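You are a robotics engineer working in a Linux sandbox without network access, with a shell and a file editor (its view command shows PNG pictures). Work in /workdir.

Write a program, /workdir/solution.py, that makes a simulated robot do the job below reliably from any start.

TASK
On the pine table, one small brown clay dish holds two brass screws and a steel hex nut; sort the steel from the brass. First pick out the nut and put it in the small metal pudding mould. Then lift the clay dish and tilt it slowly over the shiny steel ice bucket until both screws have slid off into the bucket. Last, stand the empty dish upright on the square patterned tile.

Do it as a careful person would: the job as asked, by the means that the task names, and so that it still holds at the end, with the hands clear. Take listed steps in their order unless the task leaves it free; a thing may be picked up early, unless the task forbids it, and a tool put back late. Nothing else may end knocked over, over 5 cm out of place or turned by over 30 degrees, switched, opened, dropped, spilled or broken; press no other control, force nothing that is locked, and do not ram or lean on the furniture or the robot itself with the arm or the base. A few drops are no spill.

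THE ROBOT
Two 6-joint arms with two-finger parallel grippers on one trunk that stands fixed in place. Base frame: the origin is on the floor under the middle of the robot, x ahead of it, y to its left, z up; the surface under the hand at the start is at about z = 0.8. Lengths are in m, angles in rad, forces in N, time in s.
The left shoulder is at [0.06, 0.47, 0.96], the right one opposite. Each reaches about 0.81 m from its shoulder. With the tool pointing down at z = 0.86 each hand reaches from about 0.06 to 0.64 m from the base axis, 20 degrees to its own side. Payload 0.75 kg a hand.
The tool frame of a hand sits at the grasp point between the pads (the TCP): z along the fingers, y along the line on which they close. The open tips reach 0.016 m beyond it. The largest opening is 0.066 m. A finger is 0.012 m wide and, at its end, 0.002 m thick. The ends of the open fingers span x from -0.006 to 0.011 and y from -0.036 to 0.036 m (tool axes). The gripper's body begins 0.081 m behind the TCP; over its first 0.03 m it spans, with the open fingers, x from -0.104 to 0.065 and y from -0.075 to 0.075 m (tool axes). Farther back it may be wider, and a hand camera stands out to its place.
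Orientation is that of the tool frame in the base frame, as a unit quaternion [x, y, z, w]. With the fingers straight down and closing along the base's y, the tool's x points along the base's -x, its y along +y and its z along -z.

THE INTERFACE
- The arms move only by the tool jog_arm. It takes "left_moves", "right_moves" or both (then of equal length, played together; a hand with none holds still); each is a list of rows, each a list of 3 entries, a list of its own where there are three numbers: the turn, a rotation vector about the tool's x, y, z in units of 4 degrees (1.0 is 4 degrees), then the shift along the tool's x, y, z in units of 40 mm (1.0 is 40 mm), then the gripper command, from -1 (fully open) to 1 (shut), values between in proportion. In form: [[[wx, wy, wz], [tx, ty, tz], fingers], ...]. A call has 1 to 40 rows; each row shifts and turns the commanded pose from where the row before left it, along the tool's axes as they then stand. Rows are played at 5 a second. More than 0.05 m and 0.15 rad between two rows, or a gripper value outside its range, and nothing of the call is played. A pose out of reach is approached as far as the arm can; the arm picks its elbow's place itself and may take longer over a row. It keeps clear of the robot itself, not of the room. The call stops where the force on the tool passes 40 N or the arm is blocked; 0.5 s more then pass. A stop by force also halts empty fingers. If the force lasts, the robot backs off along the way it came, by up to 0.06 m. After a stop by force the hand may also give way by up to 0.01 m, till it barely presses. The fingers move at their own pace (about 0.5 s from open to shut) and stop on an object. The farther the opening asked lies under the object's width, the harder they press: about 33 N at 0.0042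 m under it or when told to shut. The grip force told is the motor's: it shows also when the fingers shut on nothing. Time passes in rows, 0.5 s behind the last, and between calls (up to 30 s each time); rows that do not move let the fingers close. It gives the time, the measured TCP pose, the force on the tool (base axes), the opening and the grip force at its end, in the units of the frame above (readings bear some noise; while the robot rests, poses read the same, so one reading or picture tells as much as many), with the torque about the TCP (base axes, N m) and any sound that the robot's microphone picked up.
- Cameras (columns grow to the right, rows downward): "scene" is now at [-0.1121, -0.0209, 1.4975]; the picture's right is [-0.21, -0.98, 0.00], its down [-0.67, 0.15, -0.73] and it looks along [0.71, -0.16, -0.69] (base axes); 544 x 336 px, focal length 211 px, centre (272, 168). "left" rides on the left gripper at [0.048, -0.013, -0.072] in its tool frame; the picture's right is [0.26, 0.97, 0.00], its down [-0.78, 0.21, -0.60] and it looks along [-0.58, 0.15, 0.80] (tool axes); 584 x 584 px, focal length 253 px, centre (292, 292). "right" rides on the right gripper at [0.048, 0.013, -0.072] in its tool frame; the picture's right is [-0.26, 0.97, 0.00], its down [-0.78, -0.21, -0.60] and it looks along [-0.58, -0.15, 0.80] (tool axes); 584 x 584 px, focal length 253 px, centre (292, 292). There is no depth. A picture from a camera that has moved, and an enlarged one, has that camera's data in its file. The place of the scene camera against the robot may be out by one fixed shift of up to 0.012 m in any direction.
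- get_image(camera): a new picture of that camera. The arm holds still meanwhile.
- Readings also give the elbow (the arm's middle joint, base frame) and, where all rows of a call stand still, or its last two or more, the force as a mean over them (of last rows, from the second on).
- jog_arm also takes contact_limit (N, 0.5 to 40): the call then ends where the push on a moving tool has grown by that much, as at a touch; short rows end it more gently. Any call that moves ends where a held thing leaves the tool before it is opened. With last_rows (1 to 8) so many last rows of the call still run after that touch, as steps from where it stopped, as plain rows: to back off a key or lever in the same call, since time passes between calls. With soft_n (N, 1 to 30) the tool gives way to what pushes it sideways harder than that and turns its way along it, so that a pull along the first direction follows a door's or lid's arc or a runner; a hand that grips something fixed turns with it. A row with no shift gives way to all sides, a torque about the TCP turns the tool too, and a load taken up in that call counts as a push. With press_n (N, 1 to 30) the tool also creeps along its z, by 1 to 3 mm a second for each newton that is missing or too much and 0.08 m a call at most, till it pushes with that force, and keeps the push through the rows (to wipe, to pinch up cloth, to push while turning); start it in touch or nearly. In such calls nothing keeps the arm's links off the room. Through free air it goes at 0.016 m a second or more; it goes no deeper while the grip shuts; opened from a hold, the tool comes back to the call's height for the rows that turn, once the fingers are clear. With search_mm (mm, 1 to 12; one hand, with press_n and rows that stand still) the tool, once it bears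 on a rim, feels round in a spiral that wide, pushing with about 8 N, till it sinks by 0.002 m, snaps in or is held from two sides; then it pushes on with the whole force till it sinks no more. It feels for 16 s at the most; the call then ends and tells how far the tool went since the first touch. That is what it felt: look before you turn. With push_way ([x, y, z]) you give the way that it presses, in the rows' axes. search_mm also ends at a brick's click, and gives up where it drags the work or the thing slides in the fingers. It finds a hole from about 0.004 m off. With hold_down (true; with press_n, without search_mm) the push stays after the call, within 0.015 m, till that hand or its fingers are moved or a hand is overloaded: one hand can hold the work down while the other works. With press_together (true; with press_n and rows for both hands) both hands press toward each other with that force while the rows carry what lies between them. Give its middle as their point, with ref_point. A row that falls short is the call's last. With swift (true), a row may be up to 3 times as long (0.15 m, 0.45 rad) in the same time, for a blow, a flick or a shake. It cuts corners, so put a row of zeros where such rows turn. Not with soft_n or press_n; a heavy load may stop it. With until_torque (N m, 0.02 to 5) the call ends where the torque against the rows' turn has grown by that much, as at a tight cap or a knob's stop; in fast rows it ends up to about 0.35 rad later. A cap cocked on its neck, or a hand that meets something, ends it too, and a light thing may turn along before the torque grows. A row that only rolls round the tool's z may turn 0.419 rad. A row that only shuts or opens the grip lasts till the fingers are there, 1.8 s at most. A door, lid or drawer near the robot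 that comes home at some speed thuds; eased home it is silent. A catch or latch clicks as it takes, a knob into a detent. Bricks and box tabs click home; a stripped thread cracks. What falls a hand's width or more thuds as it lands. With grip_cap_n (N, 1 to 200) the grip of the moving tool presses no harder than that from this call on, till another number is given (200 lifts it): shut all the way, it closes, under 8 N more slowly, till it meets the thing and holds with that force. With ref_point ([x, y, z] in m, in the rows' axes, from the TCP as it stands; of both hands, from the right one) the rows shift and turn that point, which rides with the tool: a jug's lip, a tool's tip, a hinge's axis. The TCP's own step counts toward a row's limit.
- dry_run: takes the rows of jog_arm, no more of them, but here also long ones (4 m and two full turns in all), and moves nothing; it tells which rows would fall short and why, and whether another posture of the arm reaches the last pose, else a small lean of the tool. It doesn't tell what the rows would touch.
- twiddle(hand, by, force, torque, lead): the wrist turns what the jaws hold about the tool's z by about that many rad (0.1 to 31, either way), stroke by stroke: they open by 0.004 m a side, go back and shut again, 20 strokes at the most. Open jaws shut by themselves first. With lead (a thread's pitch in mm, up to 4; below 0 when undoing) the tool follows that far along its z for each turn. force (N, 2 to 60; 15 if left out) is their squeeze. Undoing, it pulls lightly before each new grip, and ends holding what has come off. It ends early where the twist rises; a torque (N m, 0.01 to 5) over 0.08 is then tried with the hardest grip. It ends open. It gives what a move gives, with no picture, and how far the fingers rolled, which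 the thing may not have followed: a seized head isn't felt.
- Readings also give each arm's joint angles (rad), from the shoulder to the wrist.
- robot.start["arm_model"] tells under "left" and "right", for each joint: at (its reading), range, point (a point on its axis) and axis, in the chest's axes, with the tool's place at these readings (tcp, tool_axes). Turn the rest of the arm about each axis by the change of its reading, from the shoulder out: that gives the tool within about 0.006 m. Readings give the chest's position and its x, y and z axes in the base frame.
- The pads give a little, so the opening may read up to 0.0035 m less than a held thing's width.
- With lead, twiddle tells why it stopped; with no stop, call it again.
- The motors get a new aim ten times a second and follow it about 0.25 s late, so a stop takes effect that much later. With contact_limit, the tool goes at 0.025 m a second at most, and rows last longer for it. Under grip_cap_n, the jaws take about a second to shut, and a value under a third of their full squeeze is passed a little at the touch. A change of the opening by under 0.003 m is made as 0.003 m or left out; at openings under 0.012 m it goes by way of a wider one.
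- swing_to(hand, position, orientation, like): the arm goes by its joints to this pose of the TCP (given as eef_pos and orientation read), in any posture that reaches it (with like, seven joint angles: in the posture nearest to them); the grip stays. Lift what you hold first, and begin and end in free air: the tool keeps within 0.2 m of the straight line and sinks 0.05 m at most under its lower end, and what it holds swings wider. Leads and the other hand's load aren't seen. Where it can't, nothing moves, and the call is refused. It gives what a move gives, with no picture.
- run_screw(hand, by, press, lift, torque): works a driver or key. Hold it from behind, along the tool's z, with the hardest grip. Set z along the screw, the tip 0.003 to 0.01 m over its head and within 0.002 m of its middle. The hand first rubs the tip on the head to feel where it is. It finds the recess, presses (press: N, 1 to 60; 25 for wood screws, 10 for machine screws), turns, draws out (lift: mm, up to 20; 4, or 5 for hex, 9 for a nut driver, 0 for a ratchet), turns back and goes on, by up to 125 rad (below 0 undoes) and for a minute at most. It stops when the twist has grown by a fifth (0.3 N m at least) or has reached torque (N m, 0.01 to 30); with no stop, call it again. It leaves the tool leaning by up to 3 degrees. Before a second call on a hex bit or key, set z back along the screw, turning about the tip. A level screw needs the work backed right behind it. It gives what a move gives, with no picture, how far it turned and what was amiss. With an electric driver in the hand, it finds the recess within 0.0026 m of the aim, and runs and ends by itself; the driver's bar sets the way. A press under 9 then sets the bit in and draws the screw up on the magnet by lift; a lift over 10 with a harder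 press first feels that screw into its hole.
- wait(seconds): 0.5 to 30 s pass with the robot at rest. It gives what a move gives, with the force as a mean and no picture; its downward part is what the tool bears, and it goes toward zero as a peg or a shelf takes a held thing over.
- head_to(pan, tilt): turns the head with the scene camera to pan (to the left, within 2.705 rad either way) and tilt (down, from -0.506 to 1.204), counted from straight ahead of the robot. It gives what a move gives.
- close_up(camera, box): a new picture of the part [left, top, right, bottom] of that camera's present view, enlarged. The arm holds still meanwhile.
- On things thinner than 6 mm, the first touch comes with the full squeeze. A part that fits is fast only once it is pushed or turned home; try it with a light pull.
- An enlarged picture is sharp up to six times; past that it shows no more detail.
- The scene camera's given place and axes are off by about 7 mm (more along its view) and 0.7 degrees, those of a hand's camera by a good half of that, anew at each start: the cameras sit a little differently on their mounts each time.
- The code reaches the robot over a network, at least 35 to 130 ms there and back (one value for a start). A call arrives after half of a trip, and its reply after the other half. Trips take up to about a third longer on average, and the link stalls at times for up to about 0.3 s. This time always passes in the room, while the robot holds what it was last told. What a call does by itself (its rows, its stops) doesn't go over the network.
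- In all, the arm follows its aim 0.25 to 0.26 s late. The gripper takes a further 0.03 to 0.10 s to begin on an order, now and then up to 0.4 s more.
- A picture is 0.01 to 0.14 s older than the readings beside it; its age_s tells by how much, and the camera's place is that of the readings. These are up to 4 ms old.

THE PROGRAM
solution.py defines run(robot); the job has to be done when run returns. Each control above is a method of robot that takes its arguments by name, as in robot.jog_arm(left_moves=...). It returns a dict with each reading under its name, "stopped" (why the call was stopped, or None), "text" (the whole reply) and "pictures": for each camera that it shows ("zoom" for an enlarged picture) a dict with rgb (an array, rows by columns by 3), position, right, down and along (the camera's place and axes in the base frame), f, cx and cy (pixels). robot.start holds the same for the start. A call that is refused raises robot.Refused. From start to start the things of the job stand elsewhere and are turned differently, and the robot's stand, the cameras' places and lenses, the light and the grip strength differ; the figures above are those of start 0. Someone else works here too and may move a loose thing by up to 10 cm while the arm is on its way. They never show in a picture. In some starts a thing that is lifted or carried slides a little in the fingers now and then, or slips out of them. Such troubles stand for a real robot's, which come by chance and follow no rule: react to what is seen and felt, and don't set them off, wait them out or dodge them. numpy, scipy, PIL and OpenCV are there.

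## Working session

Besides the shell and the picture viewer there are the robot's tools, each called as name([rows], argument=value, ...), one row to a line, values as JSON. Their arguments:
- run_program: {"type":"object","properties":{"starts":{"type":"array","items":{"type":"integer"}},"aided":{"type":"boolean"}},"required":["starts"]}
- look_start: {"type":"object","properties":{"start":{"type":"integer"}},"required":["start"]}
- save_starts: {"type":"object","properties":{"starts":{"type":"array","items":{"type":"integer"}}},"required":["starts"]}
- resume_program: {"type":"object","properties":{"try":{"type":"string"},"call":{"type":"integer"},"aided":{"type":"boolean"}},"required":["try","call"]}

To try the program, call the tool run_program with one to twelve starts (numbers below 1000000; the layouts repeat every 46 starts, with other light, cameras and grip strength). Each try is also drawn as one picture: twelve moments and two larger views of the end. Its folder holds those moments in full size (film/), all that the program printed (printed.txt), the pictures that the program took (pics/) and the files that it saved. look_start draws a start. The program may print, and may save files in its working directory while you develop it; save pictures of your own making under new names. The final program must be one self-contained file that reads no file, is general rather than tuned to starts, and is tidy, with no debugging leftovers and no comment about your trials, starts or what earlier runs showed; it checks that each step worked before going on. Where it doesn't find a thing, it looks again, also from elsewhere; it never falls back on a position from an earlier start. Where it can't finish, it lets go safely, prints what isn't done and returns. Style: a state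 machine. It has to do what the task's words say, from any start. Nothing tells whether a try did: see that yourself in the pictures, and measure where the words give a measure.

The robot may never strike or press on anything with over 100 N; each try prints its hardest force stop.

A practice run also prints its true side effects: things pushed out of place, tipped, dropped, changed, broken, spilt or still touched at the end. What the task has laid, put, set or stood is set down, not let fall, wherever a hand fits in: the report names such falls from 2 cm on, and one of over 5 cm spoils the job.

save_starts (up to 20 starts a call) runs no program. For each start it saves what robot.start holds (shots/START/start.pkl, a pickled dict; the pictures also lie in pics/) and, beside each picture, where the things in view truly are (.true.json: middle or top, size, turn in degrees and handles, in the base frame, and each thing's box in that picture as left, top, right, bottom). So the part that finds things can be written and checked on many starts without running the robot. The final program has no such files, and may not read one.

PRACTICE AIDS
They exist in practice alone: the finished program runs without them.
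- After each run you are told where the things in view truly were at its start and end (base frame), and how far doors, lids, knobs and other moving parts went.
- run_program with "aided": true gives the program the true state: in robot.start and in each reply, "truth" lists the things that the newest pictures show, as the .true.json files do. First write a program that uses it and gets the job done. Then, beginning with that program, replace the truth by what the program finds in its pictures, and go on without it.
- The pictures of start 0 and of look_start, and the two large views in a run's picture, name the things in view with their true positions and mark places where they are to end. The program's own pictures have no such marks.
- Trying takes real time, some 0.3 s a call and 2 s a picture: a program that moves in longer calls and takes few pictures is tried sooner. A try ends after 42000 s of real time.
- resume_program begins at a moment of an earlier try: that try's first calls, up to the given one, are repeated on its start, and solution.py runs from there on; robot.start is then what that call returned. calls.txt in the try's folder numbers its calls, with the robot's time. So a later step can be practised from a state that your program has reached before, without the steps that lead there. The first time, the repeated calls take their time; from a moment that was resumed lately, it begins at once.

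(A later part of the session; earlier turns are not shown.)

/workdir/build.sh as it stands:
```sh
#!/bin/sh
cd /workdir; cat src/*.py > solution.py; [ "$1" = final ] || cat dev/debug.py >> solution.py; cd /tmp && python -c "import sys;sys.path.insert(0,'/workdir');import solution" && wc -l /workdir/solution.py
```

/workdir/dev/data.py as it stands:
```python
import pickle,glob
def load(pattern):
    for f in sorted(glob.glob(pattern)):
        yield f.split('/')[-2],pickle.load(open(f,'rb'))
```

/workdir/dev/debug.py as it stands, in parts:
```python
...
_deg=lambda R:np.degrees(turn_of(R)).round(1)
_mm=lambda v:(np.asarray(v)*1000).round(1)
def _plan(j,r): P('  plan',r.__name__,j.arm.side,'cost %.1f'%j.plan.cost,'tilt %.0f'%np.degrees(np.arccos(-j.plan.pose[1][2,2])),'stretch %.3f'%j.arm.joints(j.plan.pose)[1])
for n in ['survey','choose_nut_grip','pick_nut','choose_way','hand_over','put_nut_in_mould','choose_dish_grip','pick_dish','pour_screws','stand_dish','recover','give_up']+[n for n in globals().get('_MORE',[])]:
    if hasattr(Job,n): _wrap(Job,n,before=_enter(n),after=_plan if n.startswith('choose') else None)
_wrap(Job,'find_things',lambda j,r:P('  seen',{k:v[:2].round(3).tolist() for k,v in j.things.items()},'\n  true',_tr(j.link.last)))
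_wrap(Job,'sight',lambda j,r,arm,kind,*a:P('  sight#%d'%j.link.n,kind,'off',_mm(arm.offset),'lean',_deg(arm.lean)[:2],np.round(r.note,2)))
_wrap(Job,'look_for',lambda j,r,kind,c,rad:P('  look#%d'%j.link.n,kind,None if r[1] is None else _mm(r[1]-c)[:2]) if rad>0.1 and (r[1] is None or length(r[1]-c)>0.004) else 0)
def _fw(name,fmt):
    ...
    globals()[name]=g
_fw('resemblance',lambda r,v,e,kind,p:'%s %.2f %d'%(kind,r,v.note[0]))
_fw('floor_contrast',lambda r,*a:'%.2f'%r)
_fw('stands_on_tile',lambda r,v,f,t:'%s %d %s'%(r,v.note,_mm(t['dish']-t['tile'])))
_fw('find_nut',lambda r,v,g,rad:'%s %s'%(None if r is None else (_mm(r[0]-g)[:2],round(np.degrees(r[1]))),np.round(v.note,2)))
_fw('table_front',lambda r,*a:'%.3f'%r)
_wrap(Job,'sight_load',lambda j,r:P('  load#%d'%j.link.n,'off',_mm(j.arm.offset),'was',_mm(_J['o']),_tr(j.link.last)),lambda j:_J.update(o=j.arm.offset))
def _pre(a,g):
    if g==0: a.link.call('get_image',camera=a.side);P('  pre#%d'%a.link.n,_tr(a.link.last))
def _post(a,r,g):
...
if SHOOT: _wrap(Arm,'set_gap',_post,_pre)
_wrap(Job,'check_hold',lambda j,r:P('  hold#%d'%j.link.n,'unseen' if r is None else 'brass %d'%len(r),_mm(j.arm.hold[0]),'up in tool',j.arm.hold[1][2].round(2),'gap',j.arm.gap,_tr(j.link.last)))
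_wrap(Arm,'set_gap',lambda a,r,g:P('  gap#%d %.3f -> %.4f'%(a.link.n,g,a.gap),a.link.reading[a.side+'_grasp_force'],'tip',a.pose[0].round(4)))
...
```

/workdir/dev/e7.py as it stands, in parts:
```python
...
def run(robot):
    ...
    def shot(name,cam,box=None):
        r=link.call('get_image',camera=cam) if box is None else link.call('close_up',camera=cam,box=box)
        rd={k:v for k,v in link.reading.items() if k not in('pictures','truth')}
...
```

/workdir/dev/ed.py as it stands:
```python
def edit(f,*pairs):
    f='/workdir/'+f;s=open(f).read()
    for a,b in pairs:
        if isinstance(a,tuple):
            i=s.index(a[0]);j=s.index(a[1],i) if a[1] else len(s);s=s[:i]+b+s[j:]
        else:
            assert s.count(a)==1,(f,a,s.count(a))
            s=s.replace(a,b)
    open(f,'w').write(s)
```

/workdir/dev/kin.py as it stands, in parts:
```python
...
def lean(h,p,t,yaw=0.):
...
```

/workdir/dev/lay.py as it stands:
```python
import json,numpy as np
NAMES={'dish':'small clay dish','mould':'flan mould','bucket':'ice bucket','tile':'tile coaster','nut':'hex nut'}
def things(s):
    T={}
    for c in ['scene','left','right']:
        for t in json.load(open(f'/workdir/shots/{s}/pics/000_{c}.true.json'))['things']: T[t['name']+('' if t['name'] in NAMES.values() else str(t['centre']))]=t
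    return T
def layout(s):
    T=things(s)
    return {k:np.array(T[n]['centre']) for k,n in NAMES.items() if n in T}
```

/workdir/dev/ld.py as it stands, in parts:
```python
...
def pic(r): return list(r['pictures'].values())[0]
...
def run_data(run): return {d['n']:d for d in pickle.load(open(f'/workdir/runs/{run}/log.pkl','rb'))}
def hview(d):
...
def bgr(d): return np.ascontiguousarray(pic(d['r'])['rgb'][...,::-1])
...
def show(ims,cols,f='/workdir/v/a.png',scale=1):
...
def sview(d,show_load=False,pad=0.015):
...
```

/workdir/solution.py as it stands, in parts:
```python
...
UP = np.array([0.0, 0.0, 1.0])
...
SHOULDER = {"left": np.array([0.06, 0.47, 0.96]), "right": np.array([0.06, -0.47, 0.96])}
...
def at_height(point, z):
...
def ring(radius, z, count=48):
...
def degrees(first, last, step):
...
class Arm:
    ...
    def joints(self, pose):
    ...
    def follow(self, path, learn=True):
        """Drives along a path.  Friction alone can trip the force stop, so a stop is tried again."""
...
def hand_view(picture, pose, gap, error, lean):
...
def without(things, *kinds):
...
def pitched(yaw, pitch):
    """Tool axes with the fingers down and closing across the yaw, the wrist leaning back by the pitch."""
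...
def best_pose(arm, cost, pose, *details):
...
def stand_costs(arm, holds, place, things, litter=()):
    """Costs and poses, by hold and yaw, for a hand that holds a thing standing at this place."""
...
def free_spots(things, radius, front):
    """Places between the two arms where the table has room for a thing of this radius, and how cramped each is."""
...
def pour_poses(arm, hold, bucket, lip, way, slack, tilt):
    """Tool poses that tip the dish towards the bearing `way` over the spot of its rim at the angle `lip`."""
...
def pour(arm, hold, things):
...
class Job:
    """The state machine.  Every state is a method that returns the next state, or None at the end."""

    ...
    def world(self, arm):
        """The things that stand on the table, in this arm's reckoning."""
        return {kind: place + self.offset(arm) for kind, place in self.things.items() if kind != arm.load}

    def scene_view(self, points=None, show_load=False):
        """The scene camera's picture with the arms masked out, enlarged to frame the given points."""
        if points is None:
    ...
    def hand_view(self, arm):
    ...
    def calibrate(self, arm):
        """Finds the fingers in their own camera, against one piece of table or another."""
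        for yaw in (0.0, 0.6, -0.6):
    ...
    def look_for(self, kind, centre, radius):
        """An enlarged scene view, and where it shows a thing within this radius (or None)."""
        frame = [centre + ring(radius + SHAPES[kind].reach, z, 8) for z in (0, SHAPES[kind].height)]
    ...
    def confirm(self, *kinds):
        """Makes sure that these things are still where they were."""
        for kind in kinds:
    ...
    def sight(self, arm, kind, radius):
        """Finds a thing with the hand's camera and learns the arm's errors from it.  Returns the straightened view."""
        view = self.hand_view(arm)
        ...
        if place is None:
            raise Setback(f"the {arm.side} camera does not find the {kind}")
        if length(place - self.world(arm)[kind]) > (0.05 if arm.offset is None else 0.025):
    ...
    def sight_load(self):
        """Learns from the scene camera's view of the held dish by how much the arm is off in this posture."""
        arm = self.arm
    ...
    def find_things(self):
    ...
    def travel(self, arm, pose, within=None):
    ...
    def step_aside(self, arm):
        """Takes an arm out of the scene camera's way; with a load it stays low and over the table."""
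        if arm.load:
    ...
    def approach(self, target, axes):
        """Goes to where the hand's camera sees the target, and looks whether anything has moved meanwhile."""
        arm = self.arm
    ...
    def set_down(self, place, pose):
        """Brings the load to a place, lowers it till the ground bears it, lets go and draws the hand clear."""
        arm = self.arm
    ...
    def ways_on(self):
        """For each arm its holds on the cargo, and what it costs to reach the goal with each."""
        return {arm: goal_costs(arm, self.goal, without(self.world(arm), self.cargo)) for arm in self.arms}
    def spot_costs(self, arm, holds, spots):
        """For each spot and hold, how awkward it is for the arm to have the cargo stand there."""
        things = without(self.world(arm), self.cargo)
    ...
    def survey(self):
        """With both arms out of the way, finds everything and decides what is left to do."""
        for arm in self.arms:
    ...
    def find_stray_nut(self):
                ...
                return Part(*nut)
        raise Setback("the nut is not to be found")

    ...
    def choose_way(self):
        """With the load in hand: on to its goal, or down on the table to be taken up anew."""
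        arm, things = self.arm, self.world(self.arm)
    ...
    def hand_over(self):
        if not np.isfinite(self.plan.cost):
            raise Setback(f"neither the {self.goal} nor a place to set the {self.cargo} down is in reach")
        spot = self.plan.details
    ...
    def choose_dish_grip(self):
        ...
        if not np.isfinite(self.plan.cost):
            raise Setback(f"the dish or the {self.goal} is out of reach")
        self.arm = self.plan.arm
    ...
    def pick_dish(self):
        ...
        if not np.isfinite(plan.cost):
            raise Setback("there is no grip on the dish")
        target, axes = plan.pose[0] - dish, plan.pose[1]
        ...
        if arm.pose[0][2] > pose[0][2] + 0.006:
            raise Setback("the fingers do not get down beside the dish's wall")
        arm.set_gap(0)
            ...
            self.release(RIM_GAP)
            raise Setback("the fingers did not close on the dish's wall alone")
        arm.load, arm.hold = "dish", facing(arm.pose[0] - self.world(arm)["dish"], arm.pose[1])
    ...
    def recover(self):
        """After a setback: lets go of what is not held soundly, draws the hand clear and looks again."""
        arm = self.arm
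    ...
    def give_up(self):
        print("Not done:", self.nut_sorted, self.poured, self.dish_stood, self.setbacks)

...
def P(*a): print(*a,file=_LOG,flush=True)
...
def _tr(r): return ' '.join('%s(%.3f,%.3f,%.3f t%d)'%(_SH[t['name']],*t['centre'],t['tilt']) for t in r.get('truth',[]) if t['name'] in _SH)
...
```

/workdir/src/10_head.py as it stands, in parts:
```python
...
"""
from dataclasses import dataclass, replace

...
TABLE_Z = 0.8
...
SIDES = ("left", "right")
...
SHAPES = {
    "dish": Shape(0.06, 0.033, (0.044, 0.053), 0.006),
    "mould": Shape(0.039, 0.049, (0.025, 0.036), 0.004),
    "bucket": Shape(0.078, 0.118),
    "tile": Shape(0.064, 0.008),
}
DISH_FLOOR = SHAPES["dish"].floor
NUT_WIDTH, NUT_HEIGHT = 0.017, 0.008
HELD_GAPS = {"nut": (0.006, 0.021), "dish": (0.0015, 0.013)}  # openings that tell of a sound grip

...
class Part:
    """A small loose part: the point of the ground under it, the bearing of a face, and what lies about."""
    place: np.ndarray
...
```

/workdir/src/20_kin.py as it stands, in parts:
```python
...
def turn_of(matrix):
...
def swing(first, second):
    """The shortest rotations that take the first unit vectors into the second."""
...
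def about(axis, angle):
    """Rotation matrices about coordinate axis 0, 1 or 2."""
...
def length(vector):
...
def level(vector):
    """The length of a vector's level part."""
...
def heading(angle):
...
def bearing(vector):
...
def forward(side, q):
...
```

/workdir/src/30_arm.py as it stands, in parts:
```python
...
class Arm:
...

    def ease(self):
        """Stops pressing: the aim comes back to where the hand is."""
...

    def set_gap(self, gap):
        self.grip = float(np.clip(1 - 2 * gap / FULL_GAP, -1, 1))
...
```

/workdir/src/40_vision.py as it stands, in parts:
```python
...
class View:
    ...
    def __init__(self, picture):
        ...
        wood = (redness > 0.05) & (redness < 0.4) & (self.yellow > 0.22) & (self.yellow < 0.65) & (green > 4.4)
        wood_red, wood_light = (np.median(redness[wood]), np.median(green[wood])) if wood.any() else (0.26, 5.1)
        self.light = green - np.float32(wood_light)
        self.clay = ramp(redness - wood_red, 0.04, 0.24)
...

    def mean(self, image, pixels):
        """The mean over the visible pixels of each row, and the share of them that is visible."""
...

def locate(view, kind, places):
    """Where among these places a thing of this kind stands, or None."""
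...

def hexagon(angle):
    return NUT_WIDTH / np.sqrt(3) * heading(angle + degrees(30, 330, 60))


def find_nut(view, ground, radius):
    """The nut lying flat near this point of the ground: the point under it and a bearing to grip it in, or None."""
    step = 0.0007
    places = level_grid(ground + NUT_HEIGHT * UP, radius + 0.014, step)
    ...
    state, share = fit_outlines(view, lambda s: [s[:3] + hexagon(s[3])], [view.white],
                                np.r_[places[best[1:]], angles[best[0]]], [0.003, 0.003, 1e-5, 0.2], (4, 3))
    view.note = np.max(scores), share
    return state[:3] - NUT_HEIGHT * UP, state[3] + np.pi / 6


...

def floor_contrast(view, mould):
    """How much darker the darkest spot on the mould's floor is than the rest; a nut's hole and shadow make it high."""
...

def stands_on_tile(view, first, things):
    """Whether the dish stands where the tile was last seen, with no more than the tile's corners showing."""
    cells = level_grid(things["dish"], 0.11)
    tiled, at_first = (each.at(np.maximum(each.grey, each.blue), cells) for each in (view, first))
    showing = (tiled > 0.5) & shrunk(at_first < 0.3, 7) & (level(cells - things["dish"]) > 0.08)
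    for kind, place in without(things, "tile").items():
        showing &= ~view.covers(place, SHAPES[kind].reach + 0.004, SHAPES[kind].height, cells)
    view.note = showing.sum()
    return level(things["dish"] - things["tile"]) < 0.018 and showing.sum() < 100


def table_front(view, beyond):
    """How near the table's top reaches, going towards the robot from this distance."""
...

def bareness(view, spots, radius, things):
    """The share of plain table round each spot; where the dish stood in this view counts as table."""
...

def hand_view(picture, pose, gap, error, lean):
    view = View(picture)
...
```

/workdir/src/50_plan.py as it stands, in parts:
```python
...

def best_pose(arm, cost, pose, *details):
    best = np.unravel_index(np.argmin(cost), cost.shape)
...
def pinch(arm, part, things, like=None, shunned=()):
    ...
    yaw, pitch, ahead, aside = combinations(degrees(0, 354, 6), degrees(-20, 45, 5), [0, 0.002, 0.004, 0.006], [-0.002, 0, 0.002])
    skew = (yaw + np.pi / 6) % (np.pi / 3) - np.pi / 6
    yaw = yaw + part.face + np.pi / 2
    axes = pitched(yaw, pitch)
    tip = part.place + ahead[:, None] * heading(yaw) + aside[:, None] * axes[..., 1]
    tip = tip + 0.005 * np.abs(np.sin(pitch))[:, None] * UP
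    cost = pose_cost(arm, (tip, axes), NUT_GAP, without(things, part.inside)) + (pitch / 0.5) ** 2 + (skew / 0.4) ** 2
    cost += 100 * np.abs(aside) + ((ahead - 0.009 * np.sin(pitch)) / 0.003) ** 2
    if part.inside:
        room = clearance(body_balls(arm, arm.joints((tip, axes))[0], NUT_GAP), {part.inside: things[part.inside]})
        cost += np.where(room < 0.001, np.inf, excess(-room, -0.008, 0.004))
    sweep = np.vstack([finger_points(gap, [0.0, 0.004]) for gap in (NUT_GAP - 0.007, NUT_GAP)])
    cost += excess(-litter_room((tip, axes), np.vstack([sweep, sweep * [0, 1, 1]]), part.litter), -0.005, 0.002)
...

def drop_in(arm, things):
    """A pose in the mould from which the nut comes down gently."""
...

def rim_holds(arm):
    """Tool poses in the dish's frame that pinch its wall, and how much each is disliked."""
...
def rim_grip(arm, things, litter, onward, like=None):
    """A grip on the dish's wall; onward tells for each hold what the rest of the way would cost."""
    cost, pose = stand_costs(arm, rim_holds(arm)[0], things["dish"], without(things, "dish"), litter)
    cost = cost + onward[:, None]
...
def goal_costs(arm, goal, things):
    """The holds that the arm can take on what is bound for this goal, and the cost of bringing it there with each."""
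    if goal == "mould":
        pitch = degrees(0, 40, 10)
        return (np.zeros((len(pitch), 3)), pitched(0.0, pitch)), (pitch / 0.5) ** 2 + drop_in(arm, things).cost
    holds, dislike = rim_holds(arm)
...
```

View /workdir/v/a.png

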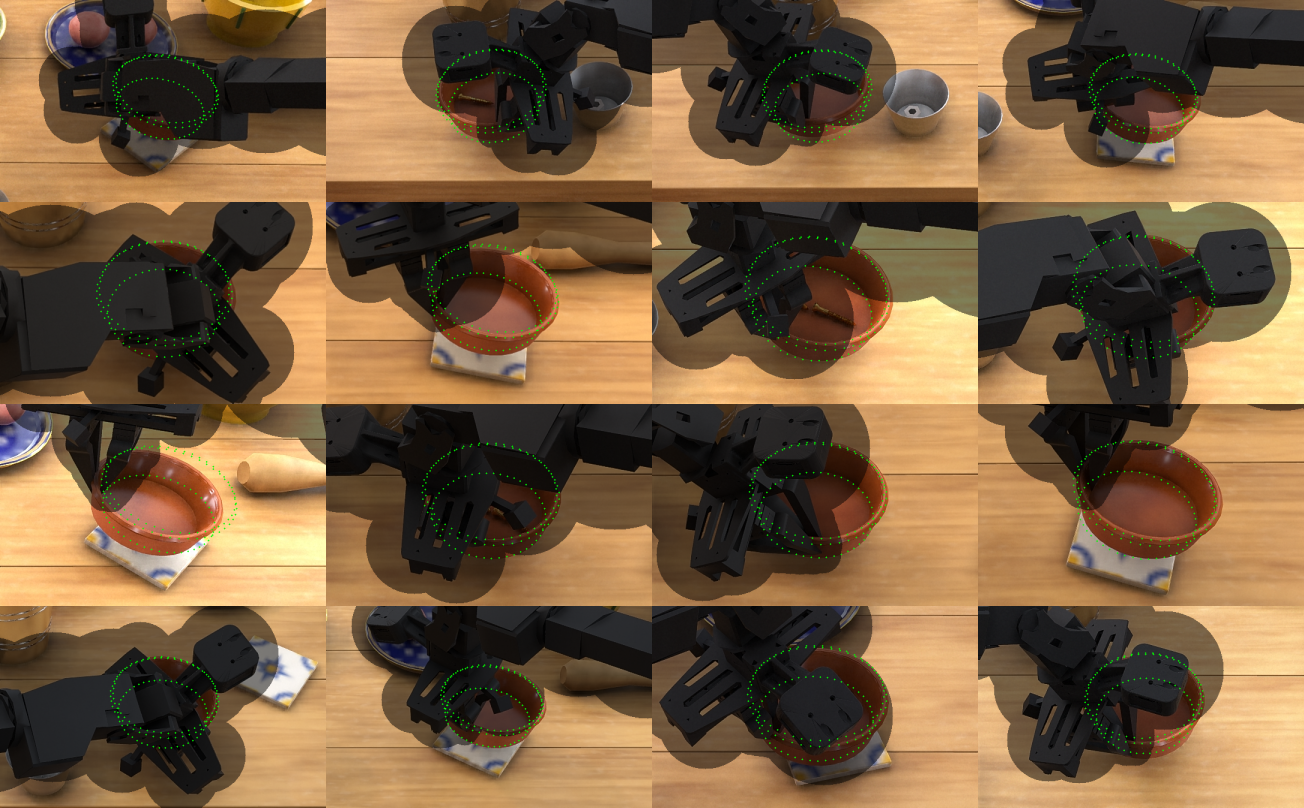

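```bash
cd /workdir && cat > dev/spill.py <<'E'

def spill(j):
    j.survey();j.nut_sorted=True;j.choose_dish_grip();j.pick_dish();arm=j.arm
    spots,c=free_spots(without(j.things,'dish'),0.09,0.36);c=c+np.abs(spots[:,1]-0.15*np.sign(SHOULDER[arm.side][1]))*10
    fake=spots[np.argmin(c)]-0.075*UP;plan=pour(arm,arm.hold,{'bucket':fake+0.03*UP});P('spill at',fake,plan.cost)
    j.travel(arm,plan.pose)
    for a,b,s in ((0,120,5),(120,0,-8)): arm.follow(arm.joints(pour_poses(arm,arm.hold,fake+0.03*UP,*plan.details,degrees(a,b,s)))[0])
    spot=j.things['dish'];ch=best_pose(arm,*stand_costs(arm,arm.hold,spot+arm.offset,j.world(arm)));j.set_down(spot,ch.pose)
    j.step_aside(arm);j.nut_sorted=False;return fake
def run(robot):
    j=_J['j']=Job(robot)
    try:
        fake=spill(j);_J['s']='spill'
        j.find_things()
        _J['s']='tiles'
        for y in (-0.4,-0.13,0.13,0.4): j.scene_view(np.array([[x,y+d,0.8] for x in (0.28,0.7) for d in (-0.15,0.15)]))
        j.scene_view(at_height(fake,0.8)+ring(0.12,0))
        _J['s']='hand'
        for z in (1.05,0.95):
            j.travel(j.arm,(at_height(fake,z)-[0.03,0,0],pitched(0.0,0.0)));j.hand_view(j.arm)
        P(_tr(j.link.last))
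    finally: _pk.dump(_DATA,open('log.pkl','wb'))
E
./build.sh && cat dev/spill.py >> solution.py
```

```text
1546 /workdir/solution.py
```

run_program(starts=[3,5,10,21,33,42], aided=true)

```text
start 3: the program crashed; ended at 30 s after 28 calls; force stops 0; side effects: none; picture: runs/017_start3/film.png
truly, at the start (base frame, m): hex nut middle [0.47, 0.06, 0.81], turned 93.0 degrees; flan mould middle [0.352, 0.351, 0.824], turned -121.0 degrees; small clay dish middle [0.459, 0.06, 0.817], turned 90.0 degrees; ice bucket middle [0.499, 0.23, 0.859], turned 90.0 degrees; brass screw middle [0.451, 0.083, 0.81], turned 89.0 degrees; tile coaster middle [0.418, -0.206, 0.804], turned -166.0 degrees
truly, at the end (base frame, m): hex nut middle [0.512, 0.079, 0.815], turned 113.0 degrees; flan mould middle [0.352, 0.351, 0.824], turned -121.0 degrees; small clay dish middle [0.503, 0.051, 0.817], turned 149.0 degrees; ice bucket middle [0.499, 0.23, 0.859], turned 90.0 degrees; brass screw middle [0.499, 0.076, 0.809], turned 87.0 degrees; brass screw middle [0.528, 0.061, 0.81], turned 168.0 degrees; tile coaster middle [0.418, -0.206, 0.804], turned -166.0 degrees; mince ball middle [0.644, -0.018, 0.83], turned -79.0 degrees; blue side plate middle [0.644, -0.05, 0.809], turned -90.0 degrees; mince ball middle [0.644, -0.082, 0.83], turned -102.0 degrees; green olive dish middle [0.654, 0.17, 0.818], turned -90.0 degrees; almond dish middle [0.654, 0.38, 0.817], turned -90.0 degrees; wooden pestle middle [0.602, -0.371, 0.818], turned -90.0 degrees
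Traceback (most recent call last):
  File "solution.py", line 1559, in run
    fake=spill(j);_J['s']='spill'
  File "solution.py", line 1552, in spill
    j.travel(arm,plan.pose)
    ~~~~~~~~^^^^^^^^^^^^^^^
  File "solution.py", line 1118, in travel
    arm.follow(route(arm, pose, self.world(arm)))
    ~~~~~~~~~~^^^^^^^^^^^^^^^^^^^^^^^^^^^^^^^^^^^
  File "solution.py", line 284, in follow
    if self.drive(path, learn):
       ~~~~~~~~~~^^^^^^^^^^^^^
  File "solution.py", line 273, in drive
    if not self.play(rows):
           ~~~~~~~~~^^^^^^
  File "solution.py", line 257, in play
    raise Setback(f"the {self.load} slipped from the fingers")
<run_path>.Setback: the dish slipped from the fingers

start 5: the program ran to its end; ended at 74 s after 57 calls; force stops 0; side effects: none; picture: runs/017_start5/film.png
truly, at the start (base frame, m): hex nut middle [0.531, 0.086, 0.81], turned 93.0 degrees; flan mould middle [0.34, 0.225, 0.824], turned -163.0 degrees; small clay dish middle [0.52, 0.086, 0.817], turned 90.0 degrees; ice bucket middle [0.567, 0.37, 0.859], turned 88.0 degrees; brass screw middle [0.512, 0.109, 0.81], turned 89.0 degrees; tile coaster middle [0.455, -0.113, 0.804], turned -45.0 degrees
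truly, at the end (base frame, m): hex nut middle [0.502, 0.191, 0.809], turned -79.0 degrees; flan mould middle [0.34, 0.225, 0.824], turned -163.0 degrees; small clay dish middle [0.523, 0.088, 0.817], turned 90.0 degrees; ice bucket middle [0.567, 0.37, 0.859], turned 88.0 degrees; brass screw middle [0.497, 0.174, 0.804], turned 159.0 degrees; brass screw middle [0.497, 0.212, 0.804], turned -61.0 degrees; tile coaster middle [0.455, -0.113, 0.804], turned -45.0 degrees; green olive middle [0.676, 0.208, 0.816], turned 68.0 degrees; green olive middle [0.695, 0.17, 0.816], turned -122.0 degrees; green olive middle [0.7, 0.196, 0.816], turned -78.0 degrees; green olive middle [0.704, 0.229, 0.816], turned 108.0 degrees; green olive dish middle [0.715, 0.196, 0.818], turned -90.0 degrees; green olive middle [0.724, 0.183, 0.816], turned 134.0 degrees; mince ball middle [0.705, 0.008, 0.83], turned -79.0 degrees; green olive middle [0.724, 0.21, 0.816], turned 67.0 degrees; green olive middle [0.74, 0.161, 0.816], turned -11.0 degrees

start 10: the program ran to its end; ended at 85 s after 62 calls; force stops 1, the hardest at 58 N; side effects: hex nut on the floor; flan mould was pushed out of place; picture: runs/017_start10/film.png
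truly, at the start (base frame, m): flan mould middle [0.385, 0.245, 0.824], turned -110.0 degrees; small clay dish middle [0.52, 0.104, 0.817], turned 90.0 degrees; ice bucket middle [0.556, 0.319, 0.859], turned -82.0 degrees; tile coaster middle [0.455, -0.023, 0.804], turned -99.0 degrees
truly, at the end (base frame, m): flan mould middle [0.474, 0.283, 0.824], turned -157.0 degrees; small clay dish middle [0.358, 0.282, 0.817], turned 105.0 degrees; ice bucket middle [0.556, 0.319, 0.859], turned -82.0 degrees; brass screw middle [0.43, 0.084, 0.804], turned 129.0 degrees; tile coaster middle [0.455, -0.023, 0.804], turned -99.0 degrees; green olive middle [0.676, 0.226, 0.816], turned 68.0 degrees; green olive middle [0.695, 0.188, 0.816], turned -122.0 degrees; green olive middle [0.7, 0.214, 0.816], turned -78.0 degrees; green olive middle [0.704, 0.247, 0.816], turned 108.0 degrees; green olive dish middle [0.715, 0.214, 0.818], turned -90.0 degrees; green olive middle [0.724, 0.201, 0.816], turned 134.0 degrees; green olive middle [0.724, 0.228, 0.816], turned 67.0 degrees; mince ball middle [0.705, 0.026, 0.83], turned -79.0 degrees; green olive middle [0.74, 0.179, 0.816], turned -11.0 degrees; green olive middle [0.75, 0.217, 0.816], turned -73.0 degrees; green olive middle [0.746, 0.244, 0.816], turned 152.0 degrees

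start 21: the program ran to its end; ended at 89 s after 64 calls; force stops 3, the hardest at 40 N; side effects: none; picture: runs/017_start21/film.png
truly, at the start (base frame, m): flan mould middle [0.386, 0.143, 0.824], turned -95.0 degrees; small clay dish middle [0.52, 0.068, 0.817], turned 90.0 degrees; ice bucket middle [0.56, 0.238, 0.859], turned 90.0 degrees; tile coaster middle [0.493, -0.119, 0.804], turned -72.0 degrees
truly, at the end (base frame, m): hex nut middle [0.433, 0.112, 0.804], turned 165.0 degrees; flan mould middle [0.385, 0.148, 0.824], turned -93.0 degrees; small clay dish middle [0.523, 0.067, 0.821], turned 87.0 degrees; ice bucket middle [0.56, 0.238, 0.859], turned 90.0 degrees; brass screw middle [0.497, 0.114, 0.804], turned -82.0 degrees; tile coaster middle [0.493, -0.119, 0.804], turned -72.0 degrees; green olive middle [0.676, 0.19, 0.816], turned 68.0 degrees; green olive middle [0.695, 0.152, 0.816], turned -122.0 degrees; green olive middle [0.7, 0.178, 0.816], turned -78.0 degrees; green olive middle [0.704, 0.211, 0.816], turned 108.0 degrees; green olive dish middle [0.715, 0.178, 0.818], turned -90.0 degrees; green olive middle [0.724, 0.165, 0.816], turned 134.0 degrees; mince ball middle [0.705, -0.01, 0.83], turned -79.0 degrees; green olive middle [0.724, 0.192, 0.816], turned 67.0 degrees; green olive middle [0.74, 0.143, 0.816], turned -11.0 degrees; green olive middle [0.75, 0.181, 0.816], turned -73.0 degrees

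start 33: the program crashed; ended at 43 s after 35 calls; force stops 0; side effects: kernel dish tipped; ice bucket was pushed out of place; kernel dish is still touched; brass screw is still touched; picture: runs/017_start33/film.png
truly, at the start (base frame, m): hex nut middle [0.462, 0.06, 0.81], turned 93.0 degrees; flan mould middle [0.359, 0.339, 0.824], turned 82.0 degrees; small clay dish middle [0.451, 0.06, 0.817], turned 90.0 degrees; ice bucket middle [0.491, 0.23, 0.859], turned 90.0 degrees; brass screw middle [0.443, 0.083, 0.81], turned 89.0 degrees; tile coaster middle [0.473, -0.106, 0.804], turned -138.0 degrees
truly, at the end (base frame, m): hex nut middle [0.479, -0.008, 0.804], turned 171.0 degrees; flan mould middle [0.359, 0.339, 0.824], turned 82.0 degrees; small clay dish middle [0.459, 0.012, 1.025], turned 29.0 degrees; ice bucket middle [0.461, 0.272, 0.859], turned 29.0 degrees; brass screw middle [0.479, -0.005, 0.998], turned 70.0 degrees; brass screw middle [0.379, 0.053, 0.803], turned 132.0 degrees; tile coaster middle [0.473, -0.106, 0.804], turned -138.0 degrees; mince ball middle [0.636, -0.018, 0.83], turned -79.0 degrees; mince ball middle [0.636, -0.082, 0.83], turned -102.0 degrees; blue side plate middle [0.636, -0.05, 0.809], turned -90.0 degrees; green olive middle [0.626, 0.144, 0.816], turned -122.0 degrees; green olive middle [0.607, 0.182, 0.816], turned 68.0 degrees; green olive middle [0.631, 0.17, 0.816], turned -78.0 degrees; green olive middle [0.671, 0.135, 0.816], turned -11.0 degrees; green olive middle [0.655, 0.157, 0.816], turned 134.0 degrees; green olive dish middle [0.646, 0.17, 0.818], turned -90.0 degrees
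Traceback (most recent call last):
  File "solution.py", line 1559, in run
    fake=spill(j);_J['s']='spill'
  File "solution.py", line 1554, in spill
    spot=j.things['dish'];ch=best_pose(arm,*stand_costs(arm,arm.hold,spot+arm.offset,j.world(arm)));j.set_down(spot,ch.pose)
                                                                                                    ~~~~~~~~~~^^^^^^^^^^^^^^
  File "solution.py", line 1140, in set_down
    self.confirm(*self.world(arm))
    ~~~~~~~~~~~~^^^^^^^^^^^^^^^^^^
  File "solution.py", line 1063, in confirm
    raise Setback(f"the {kind} is not where it was")
<run_path>.Setback: the bucket is not where it was

start 42: the program ran to its end; ended at 69 s after 57 calls; force stops 0; side effects: none; picture: runs/017_start42/film.png
truly, at the start (base frame, m): hex nut middle [0.581, 0.121, 0.81], turned 93.0 degrees; flan mould middle [0.41, 0.261, 0.824], turned 154.0 degrees; small clay dish middle [0.57, 0.121, 0.817], turned 90.0 degrees; ice bucket middle [0.61, 0.291, 0.859], turned 90.0 degrees; brass screw middle [0.562, 0.144, 0.81], turned 89.0 degrees; brass screw middle [0.569, 0.101, 0.81], turned 96.0 degrees; tile coaster middle [0.491, -0.09, 0.804], turned 176.0 degrees
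truly, at the end (base frame, m): hex nut middle [0.555, 0.066, 0.804], turned -149.0 degrees; flan mould middle [0.41, 0.261, 0.824], turned 154.0 degrees; small clay dish middle [0.578, 0.122, 0.823], turned 94.0 degrees; ice bucket middle [0.609, 0.292, 0.859], turned 88.0 degrees; brass screw middle [0.544, 0.11, 0.804], turned -173.0 degrees; brass screw middle [0.509, 0.172, 0.803], turned 98.0 degrees; tile coaster middle [0.491, -0.09, 0.804], turned 176.0 degrees; mince ball middle [0.755, 0.043, 0.83], turned -79.0 degrees; green olive middle [0.745, 0.205, 0.816], turned -122.0 degrees; green olive middle [0.75, 0.231, 0.816], turned -78.0 degrees; mince ball middle [0.755, -0.021, 0.83], turned -102.0 degrees; blue side plate middle [0.755, 0.011, 0.809], turned -90.0 degrees; green olive dish middle [0.765, 0.231, 0.818], turned -90.0 degrees; green olive middle [0.774, 0.218, 0.816], turned 134.0 degrees; green olive middle [0.79, 0.196, 0.816], turned -11.0 degrees; green olive middle [0.8, 0.234, 0.816], turned -73.0 degrees
```

```bash
cd /workdir && python - <<'E'
exec(open('dev/ld.py').read())
ims=[]
for run in ['017_start5','017_start21','017_start42']:
    D=run_data(run);t=[n for n,d in D.items() if d['state']=='tiles'];h=[n for n,d in D.items() if d['state']=='hand']
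    print(run,t,h,[round(pic(D[n]['r'])['f']) for n in t],[(x['name'][:5],x['centre'],x['tilt']) for x in D[t[-1]]['r']['truth'] if x['name'] in('hex nut','brass screw')])
    ims+=[bgr(D[t[2]]),bgr(D[t[-1]]),bgr(D[h[-1]])[:336,20:564]]
show(ims,3,scale=0.85)
E
```

```text
017_start5 [49, 50, 51, 52, 53] [55, 57] [949, 956, 956, 956, 1303] [('hex n', [0.502, 0.191, 0.809], 138), ('brass', [0.497, 0.174, 0.804], 0), ('brass', [0.497, 0.212, 0.804], 180)]
017_start21 [56, 57, 58, 59, 60] [62, 64] [953, 953, 953, 953, 1482] [('hex n', [0.433, 0.112, 0.804], 180), ('brass', [0.497, 0.114, 0.804], 1), ('brass', [0.376, 0.073, 0.804], 180)]
017_start42 [49, 50, 51, 52, 53] [55, 57] [946, 946, 946, 946, 1436] [('hex n', [0.555, 0.066, 0.804], 180), ('brass', [0.544, 0.11, 0.804], 1), ('brass', [0.509, 0.172, 0.803], 90)]
```

View /workdir/v/a.png

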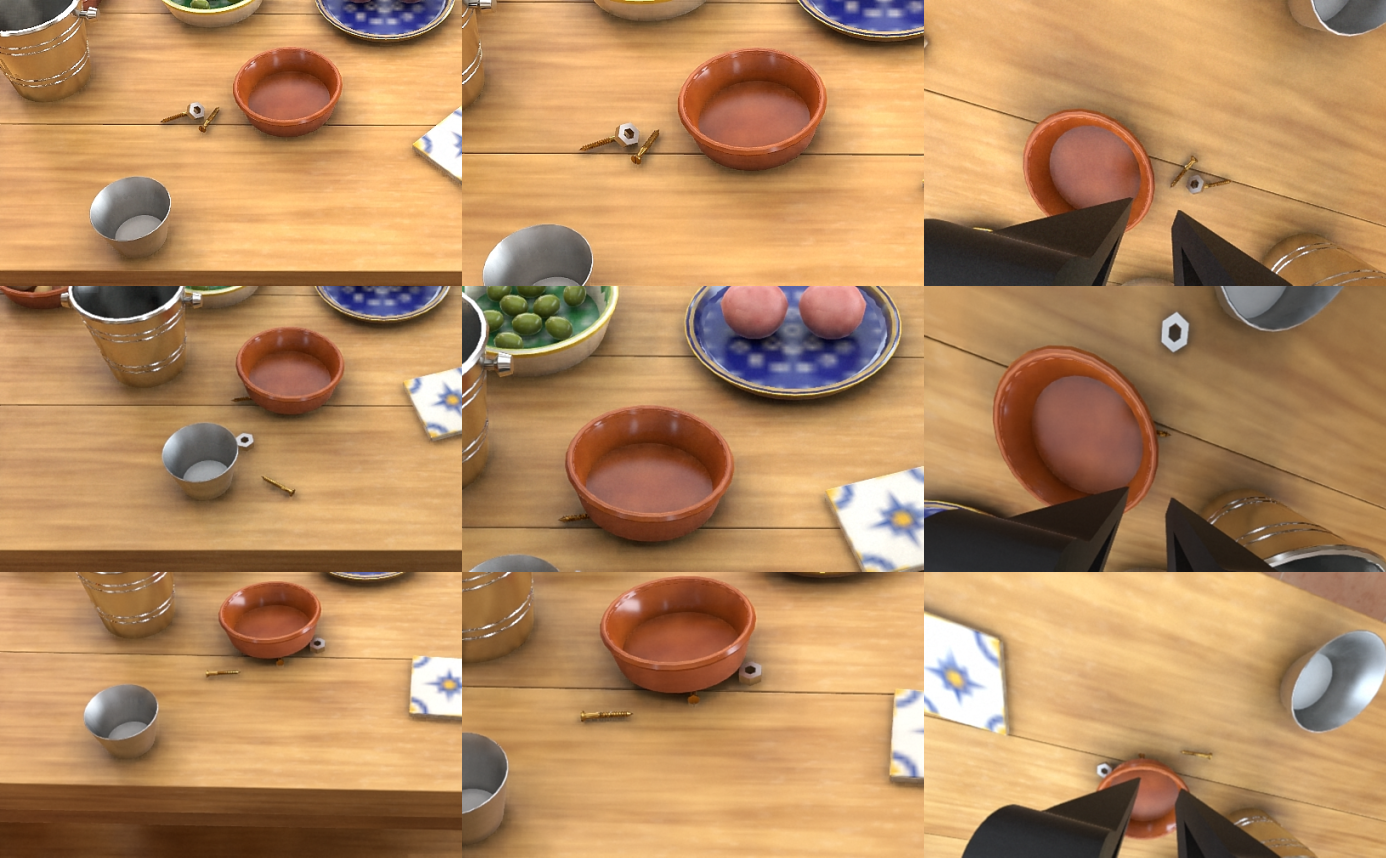

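```bash
cd /workdir && python - <<'E'
exec(open('dev/ld.py').read())
ims=[]
K=np.ones((13,13),np.uint8)
for run,n in [('017_start5',51),('017_start21',58),('017_start42',51),('017_start42',55),('017_start5',57),('017_start10',None)]:
    D=run_data(run);n=n or [k for k,d in D.items() if d['state']=='tiles'][2];d=D[n];v=sview(d) if d['cam']=='scene' else hview(d)
    c=np.mean([x['centre'] for x in d['r']['truth'] if x['name']=='brass screw'],0);cells=level_grid(at_height(c,0.803),0.11)[::-1,::-1]
    rgb=np.dstack([v.at(bgr(d)[...,i].astype(np.float32),cells) for i in range(3)]).astype(np.uint8)
    L=cv2.morphologyEx(v.at(v.light,cells),cv2.MORPH_BLACKHAT,K);Y=cv2.morphologyEx(v.at(v.yellow,cells),cv2.MORPH_TOPHAT,K)
    ims.append([rgb,L,Y,v.at(v.grey,cells)])
show([r[i] for i in range(4) for r in ims],6,scale=1)
E
```

```text
(no output)
```

View /workdir/v/a.png

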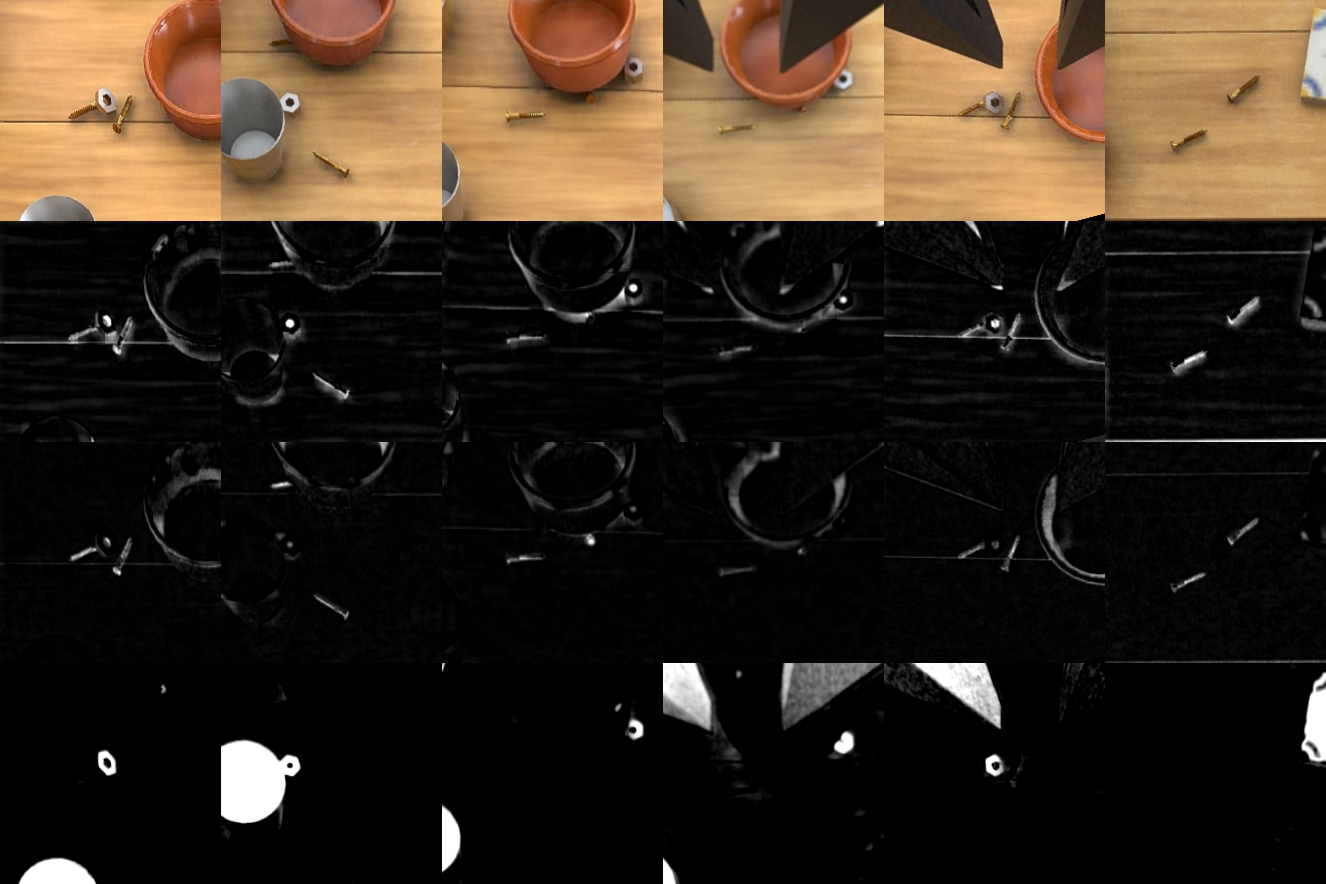

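```bash
cd /workdir && cat > e.py <<'E'
exec(open('dev/ed.py').read())
edit('src/10_head.py',
('NUT_WIDTH, NUT_HEIGHT = 0.017, 0.008','NUT_WIDTH, NUT_HEIGHT = 0.0175, 0.008'),
('HELD_GAPS = {"nut": (0.006, 0.021), "dish": (0.0015, 0.013)}  # openings that tell of a sound grip',
 'HELD_GAPS = {"nut": (0.006, 0.0215), "screw": (0.0015, 0.012), "dish": (0.0015, 0.013)}  # openings of a sound grip'),
(('    """A small loose part',None),'''    """A nut or a screw: the point of the ground under it, a bearing to grip it in, and what lies about."""
    kind: str
    place: np.ndarray
    across: float
    in_dish: bool = False
    litter: np.ndarray = field(default_factory=lambda: np.zeros((0, 3)))

    def shifted(self, offset):
        return replace(self, place=self.place + offset, litter=self.litter + offset)
'''),
('import dataclass, replace','import dataclass, field, replace'))

edit('src/30_arm.py',
(('    def ease(self)','    def set_gap'),'''    def touch_down(self, pose):
        """Sinks through the pose in short steps till the ground stops the hand, then stops pressing."""
        for depth in np.arange(-0.007, 0.024, 0.005):
            height = self.pose[0][2]
            self.follow(self.joints(lifted(pose, -depth))[0][None], learn=False)
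            if depth > -0.005 and height - self.pose[0][2] < 0.002:
                break
        self.way = np.zeros(6)
        self.play(self.rows_to(forward(self.side, self.q - [0, 0.004, 0, 0, 0, 0])))

'''))

edit('src/40_vision.py',
('''        wood_red, wood_light = (np.median(redness[wood]), np.median(green[wood])) if wood.any() else (0.26, 5.1)
''','''        typical = [np.median(image[wood]) for image in (redness, self.yellow, green)] if wood.any() else (0.26, 0.45, 5.1)
        wood_red, wood_yellow, wood_light = typical
        self.wood = 1 - ramp(np.hypot(redness - wood_red, (self.yellow - wood_yellow) / 2), 0.08, 0.2)
'''),
('''    def mean(self, image, pixels):''','''    def clear_of(self, things, points):
        """Which of the points none of these things hides or stands on."""
        return ~np.any([self.covers(place, SHAPES[kind].reach + 0.004, SHAPES[kind].height, points)
                        for kind, place in things.items()], 0)

    def mean(self, image, pixels):'''),
(('def hexagon(','    step = 0.0007'),'''def hexagon(angle):
    return NUT_WIDTH / np.sqrt(3) * heading(angle + degrees(30, 330, 60))


def find_nut(view, ground, radius, depth_doubt=1e-5):
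    """The nut, if it lies flat near this point of the ground; the ground's height is known within depth_doubt."""
'''),
('[0.003, 0.003, 1e-5, 0.2], (4, 3))','[0.01, 0.01, depth_doubt, 0.2], (5, 4, 3))'),
('    return state[:3] - NUT_HEIGHT * UP, state[3] + np.pi / 6\n','''    return Part("nut", state[:3] - NUT_HEIGHT * UP, state[3] + np.pi / 6)


def patches(cells, mask, least, most):
    """The points of each patch of the mask that is no mere line and has about so many cells."""
    mask = cv2.morphologyEx(mask.astype(np.uint8), cv2.MORPH_OPEN, np.ones((3, 3), np.uint8))
    labels = cv2.connectedComponents(cv2.dilate(mask, np.ones((4, 4), np.uint8)))[1] * mask
    return [cells[labels == label] for label, size in enumerate(np.bincount(labels.ravel())) if label and least < size < most]


def loose_parts(view, cells, bare):
    """The nuts and screws, however they lie, on those cells of a millimetre grid that should be bare table."""
    yellow = cv2.GaussianBlur(view.at(view.yellow, cells), (0, 0), 0.8)
    masks = {"nut": (view.at(view.grey, cells) > 0.5) & (view.at(view.light, cells) > -0.6),
             "screw": cv2.morphologyEx(yellow, cv2.MORPH_TOPHAT, np.ones((13, 13), np.uint8)) > 0.1}
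    bare = bare & shrunk(view.at(view.seen, cells) > 0.99, 7)
    found = [(kind, points) for kind, mask in masks.items() for points in patches(cells, mask & bare, 60, 480)]
    parts = []
    for kind, points in found:
        axes = np.linalg.svd(points[:, :2] - points[:, :2].mean(0), full_matrices=False)[2]
        long, short = np.ptp(points[:, :2] @ axes.T, axis=0)
        centre = points.mean(0)
        view.note = getattr(view, "note", []) + [(kind, len(points), round(long * 1e3), round(short * 1e3), centre[:2].round(3).tolist())]
        shaped = 0.006 < short < long < 0.03 if kind == "nut" else 0.017 < long < 0.075
        if shaped and bareness(view, centre[None], 0.035)[0] > 0.5:
            litter = np.vstack([points[:0], *[other for _, other in found if other is not points]])
            parts.append(Part(kind, centre - 0.003 * UP, bearing(axes[1]), litter=litter))
    return parts
'''),
(('def stands_on_tile','def table_front'),'''def stands_on_tile(view, first, things):
    """Whether the dish stands where the tile was last seen, with no more than the tile's corners showing."""
    cells = level_grid(things["dish"], 0.11)
    showing = (view.at(np.maximum(view.grey, view.blue), cells) > 0.5) & (level(cells - things["dish"]) > 0.08)
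    showing &= shrunk(first.at(first.wood, cells) > 0.5, 7) & view.clear_of(without(things, "tile"), cells)
    view.note = showing.sum()
    return level(things["dish"] - things["tile"]) < 0.018 and showing.sum() < 100


'''),
(('def bareness(','def hand_view'),'''def bareness(view, spots, radius, vacated=None):
    """The share of plain table round each spot; the place that the dish has vacated since counts as table."""
    points = spots[:, None] + np.vstack([ring(radius * share, 0.0, 16) for share in (0.4, 0.7, 1.0)])
    wood = view.at(view.wood, points)
    return (wood if vacated is None else np.maximum(wood, ~view.clear_of({"dish": vacated}, points))).mean(1)


'''))

edit('src/50_plan.py',
('''    skew = (yaw + np.pi / 6) % (np.pi / 3) - np.pi / 6
    yaw = yaw + part.face + np.pi / 2
''','''    period = np.pi / 3 if part.kind == "nut" else np.pi
    skew = (yaw + period / 2) % period - period / 2
    yaw = yaw + part.across + np.pi / 2
'''),
('''    cost = pose_cost(arm, (tip, axes), NUT_GAP, without(things, part.inside)) + (pitch / 0.5) ** 2 + (skew / 0.4) ** 2
    cost += 100 * np.abs(aside) + ((ahead - 0.009 * np.sin(pitch)) / 0.003) ** 2
    if part.inside:
        room = clearance(body_balls(arm, arm.joints((tip, axes))[0], NUT_GAP), {part.inside: things[part.inside]})
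        cost += np.where(room < 0.001, np.inf, excess(-room, -0.008, 0.004))
''','''    cost = pose_cost(arm, (tip, axes), NUT_GAP, without(things, "dish") if part.in_dish else things, 0.002)
    cost += (pitch / 0.5) ** 2 + (skew / 0.4) ** 2 + 100 * np.abs(aside) + ((ahead - 0.009 * np.sin(pitch)) / 0.003) ** 2
    if part.in_dish:
        room = clearance(body_balls(arm, arm.joints((tip, axes))[0], NUT_GAP), {"dish": things["dish"]})
        cost += np.where(room < 0.001, np.inf, excess(-room, -0.008, 0.004))
'''),
(('def drop_in(','def rim_holds'),'''def drop_in(arm, vessel, things):
    """A pose inside the mould or the dish from which a small part comes down gently."""
    yaw, pitch, height, shift = combinations(YAWS, degrees(0, 30, 5), [0.004, 0.008, 0.012], [0, 0.005, 0.01, 0.015])
    tip = things[vessel] + (SHAPES[vessel].floor + height)[:, None] * UP + shift[:, None] * heading(yaw)
    pose = tip, pitched(yaw, pitch)
    cost = pose_cost(arm, pose, 0.022, without(things, vessel)) + (pitch / 0.5) ** 2 + (height / 0.008) ** 2
    room = clearance(body_balls(arm, arm.joints(pose)[0], 0.022), {vessel: things[vessel]})
    cost += np.where(room < 0.003, np.inf, excess(-room, -0.007, 0.003))
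    return best_pose(arm, cost, pose)


'''),
('if goal == "mould":\n        pitch','if goal in ("mould", "dish"):\n        pitch'),
('drop_in(arm, things).cost','drop_in(arm, goal, things).cost'),
('''def best_pose(''','''def lookouts(arm):
    """Poses from which the hand's camera overlooks the arm's half of the table."""
    side = np.sign(SHOULDER[arm.side][1])
    return [(np.array([0.42, side * y, 1.05]), pitched(0.0, 0.15)) for y in (0.38, 0.14)]


def best_pose('''))
E
python e.py; sed -n '/^class Job/,$p' src/60_job.py > /dev/null; cat > src/60_job.py <<'E'


# ---------------------------------------------------------------- the job

HEAD = {"pan": 0.0, "tilt": 0.85}
SHALLOW_HOLD = 0.025  # finger ends higher than this on the dish's wall call for a new grip
MOST_SETBACKS, MOST_POURS, MOST_STEPS = 14, 4, 110


class Job:
    """The state machine.  Every state is a method that returns the next state, or None at the end."""

    def __init__(self, robot):
        self.link = Link(robot)
        self.arms = [Arm(self.link, side) for side in SIDES]
        self.arm = self.arms[0]  # the arm at work
        self.plan = None  # what it is to do next
        self.onward = {}  # for each arm, what the rest of the step costs with each hold on the dish
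        self.things = {}  # places as the scene camera sees them
        self.portraits = {}  # scene views of each thing at its place
        self.overview = self.wide = self.first_wide = self.first_things = None
        self.part = None  # the nut or stray screw that is to be picked up before the dish
        self.litter = np.zeros((0, 3))  # the brass in the dish, from the dish's place
        self.failed_grips, self.phantoms, self.setbacks = [], [], []
        self.hand_overs = self.pours = 0
        self.nut_sorted = self.poured = self.dish_stood = False

    def run(self):
        state = self.survey
        for _ in range(MOST_STEPS):
            try:
                state = state()
            except Setback as setback:
                self.setbacks.append(str(setback))
                state = self.recover if len(self.setbacks) < MOST_SETBACKS else None
            if state is None:
                break
        if not (self.nut_sorted and self.poured and self.dish_stood):
            self.give_up()

    @property
    def cargo(self):
        return self.part.kind if self.part else "dish"

    @property
    def goal(self):
        return {"nut": "mould", "screw": "dish", "dish": "tile" if self.poured else "bucket"}[self.cargo]

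    # ------------------------------------------------------------ looking

    def offset(self, arm):
        known = [each.offset for each in (arm, *self.arms) if each.offset is not None]
        return known[0] if known else np.zeros(3)

    def world(self, arm):
        """The things that stand on the table, in this arm's reckoning."""
        return {kind: place + self.offset(arm) for kind, place in self.things.items() if kind != arm.load}

    def scene_view(self, points=None, show_load=False):
        """The scene camera's picture with the arms masked out, enlarged to frame the given points."""
        if points is None:
            view = self.overview = View(self.link.call("get_image", camera="scene")["pictures"]["scene"])
        else:
            size, pixels = np.array(self.overview.seen.shape[::-1]), self.overview.project(points)
            box = size * np.clip((np.ptp(pixels, axis=0) / size).max(), 1 / 6, 1)
            corner = np.clip((pixels.min(0) + pixels.max(0) - box) / 2, 0, size - box)
            box = np.r_[corner, corner + box].round().astype(int).tolist()
            view = View(self.link.call("close_up", camera="scene", box=box)["pictures"]["zoom"])
        for arm in self.arms:
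            centres, radii = body_balls(arm, arm.q, arm.gap, None if show_load else arm.dish_hold)
            view.hide_balls(centres - self.offset(arm), radii + (0.03 if arm.offset is None else 0.015))
        return view

    def hand_view(self, arm):
        picture = self.link.call("get_image", camera=arm.side)["pictures"][arm.side]
        return hand_view(picture, arm.read_pose, arm.gap, arm.camera_error, arm.lean)

    def look_around(self):
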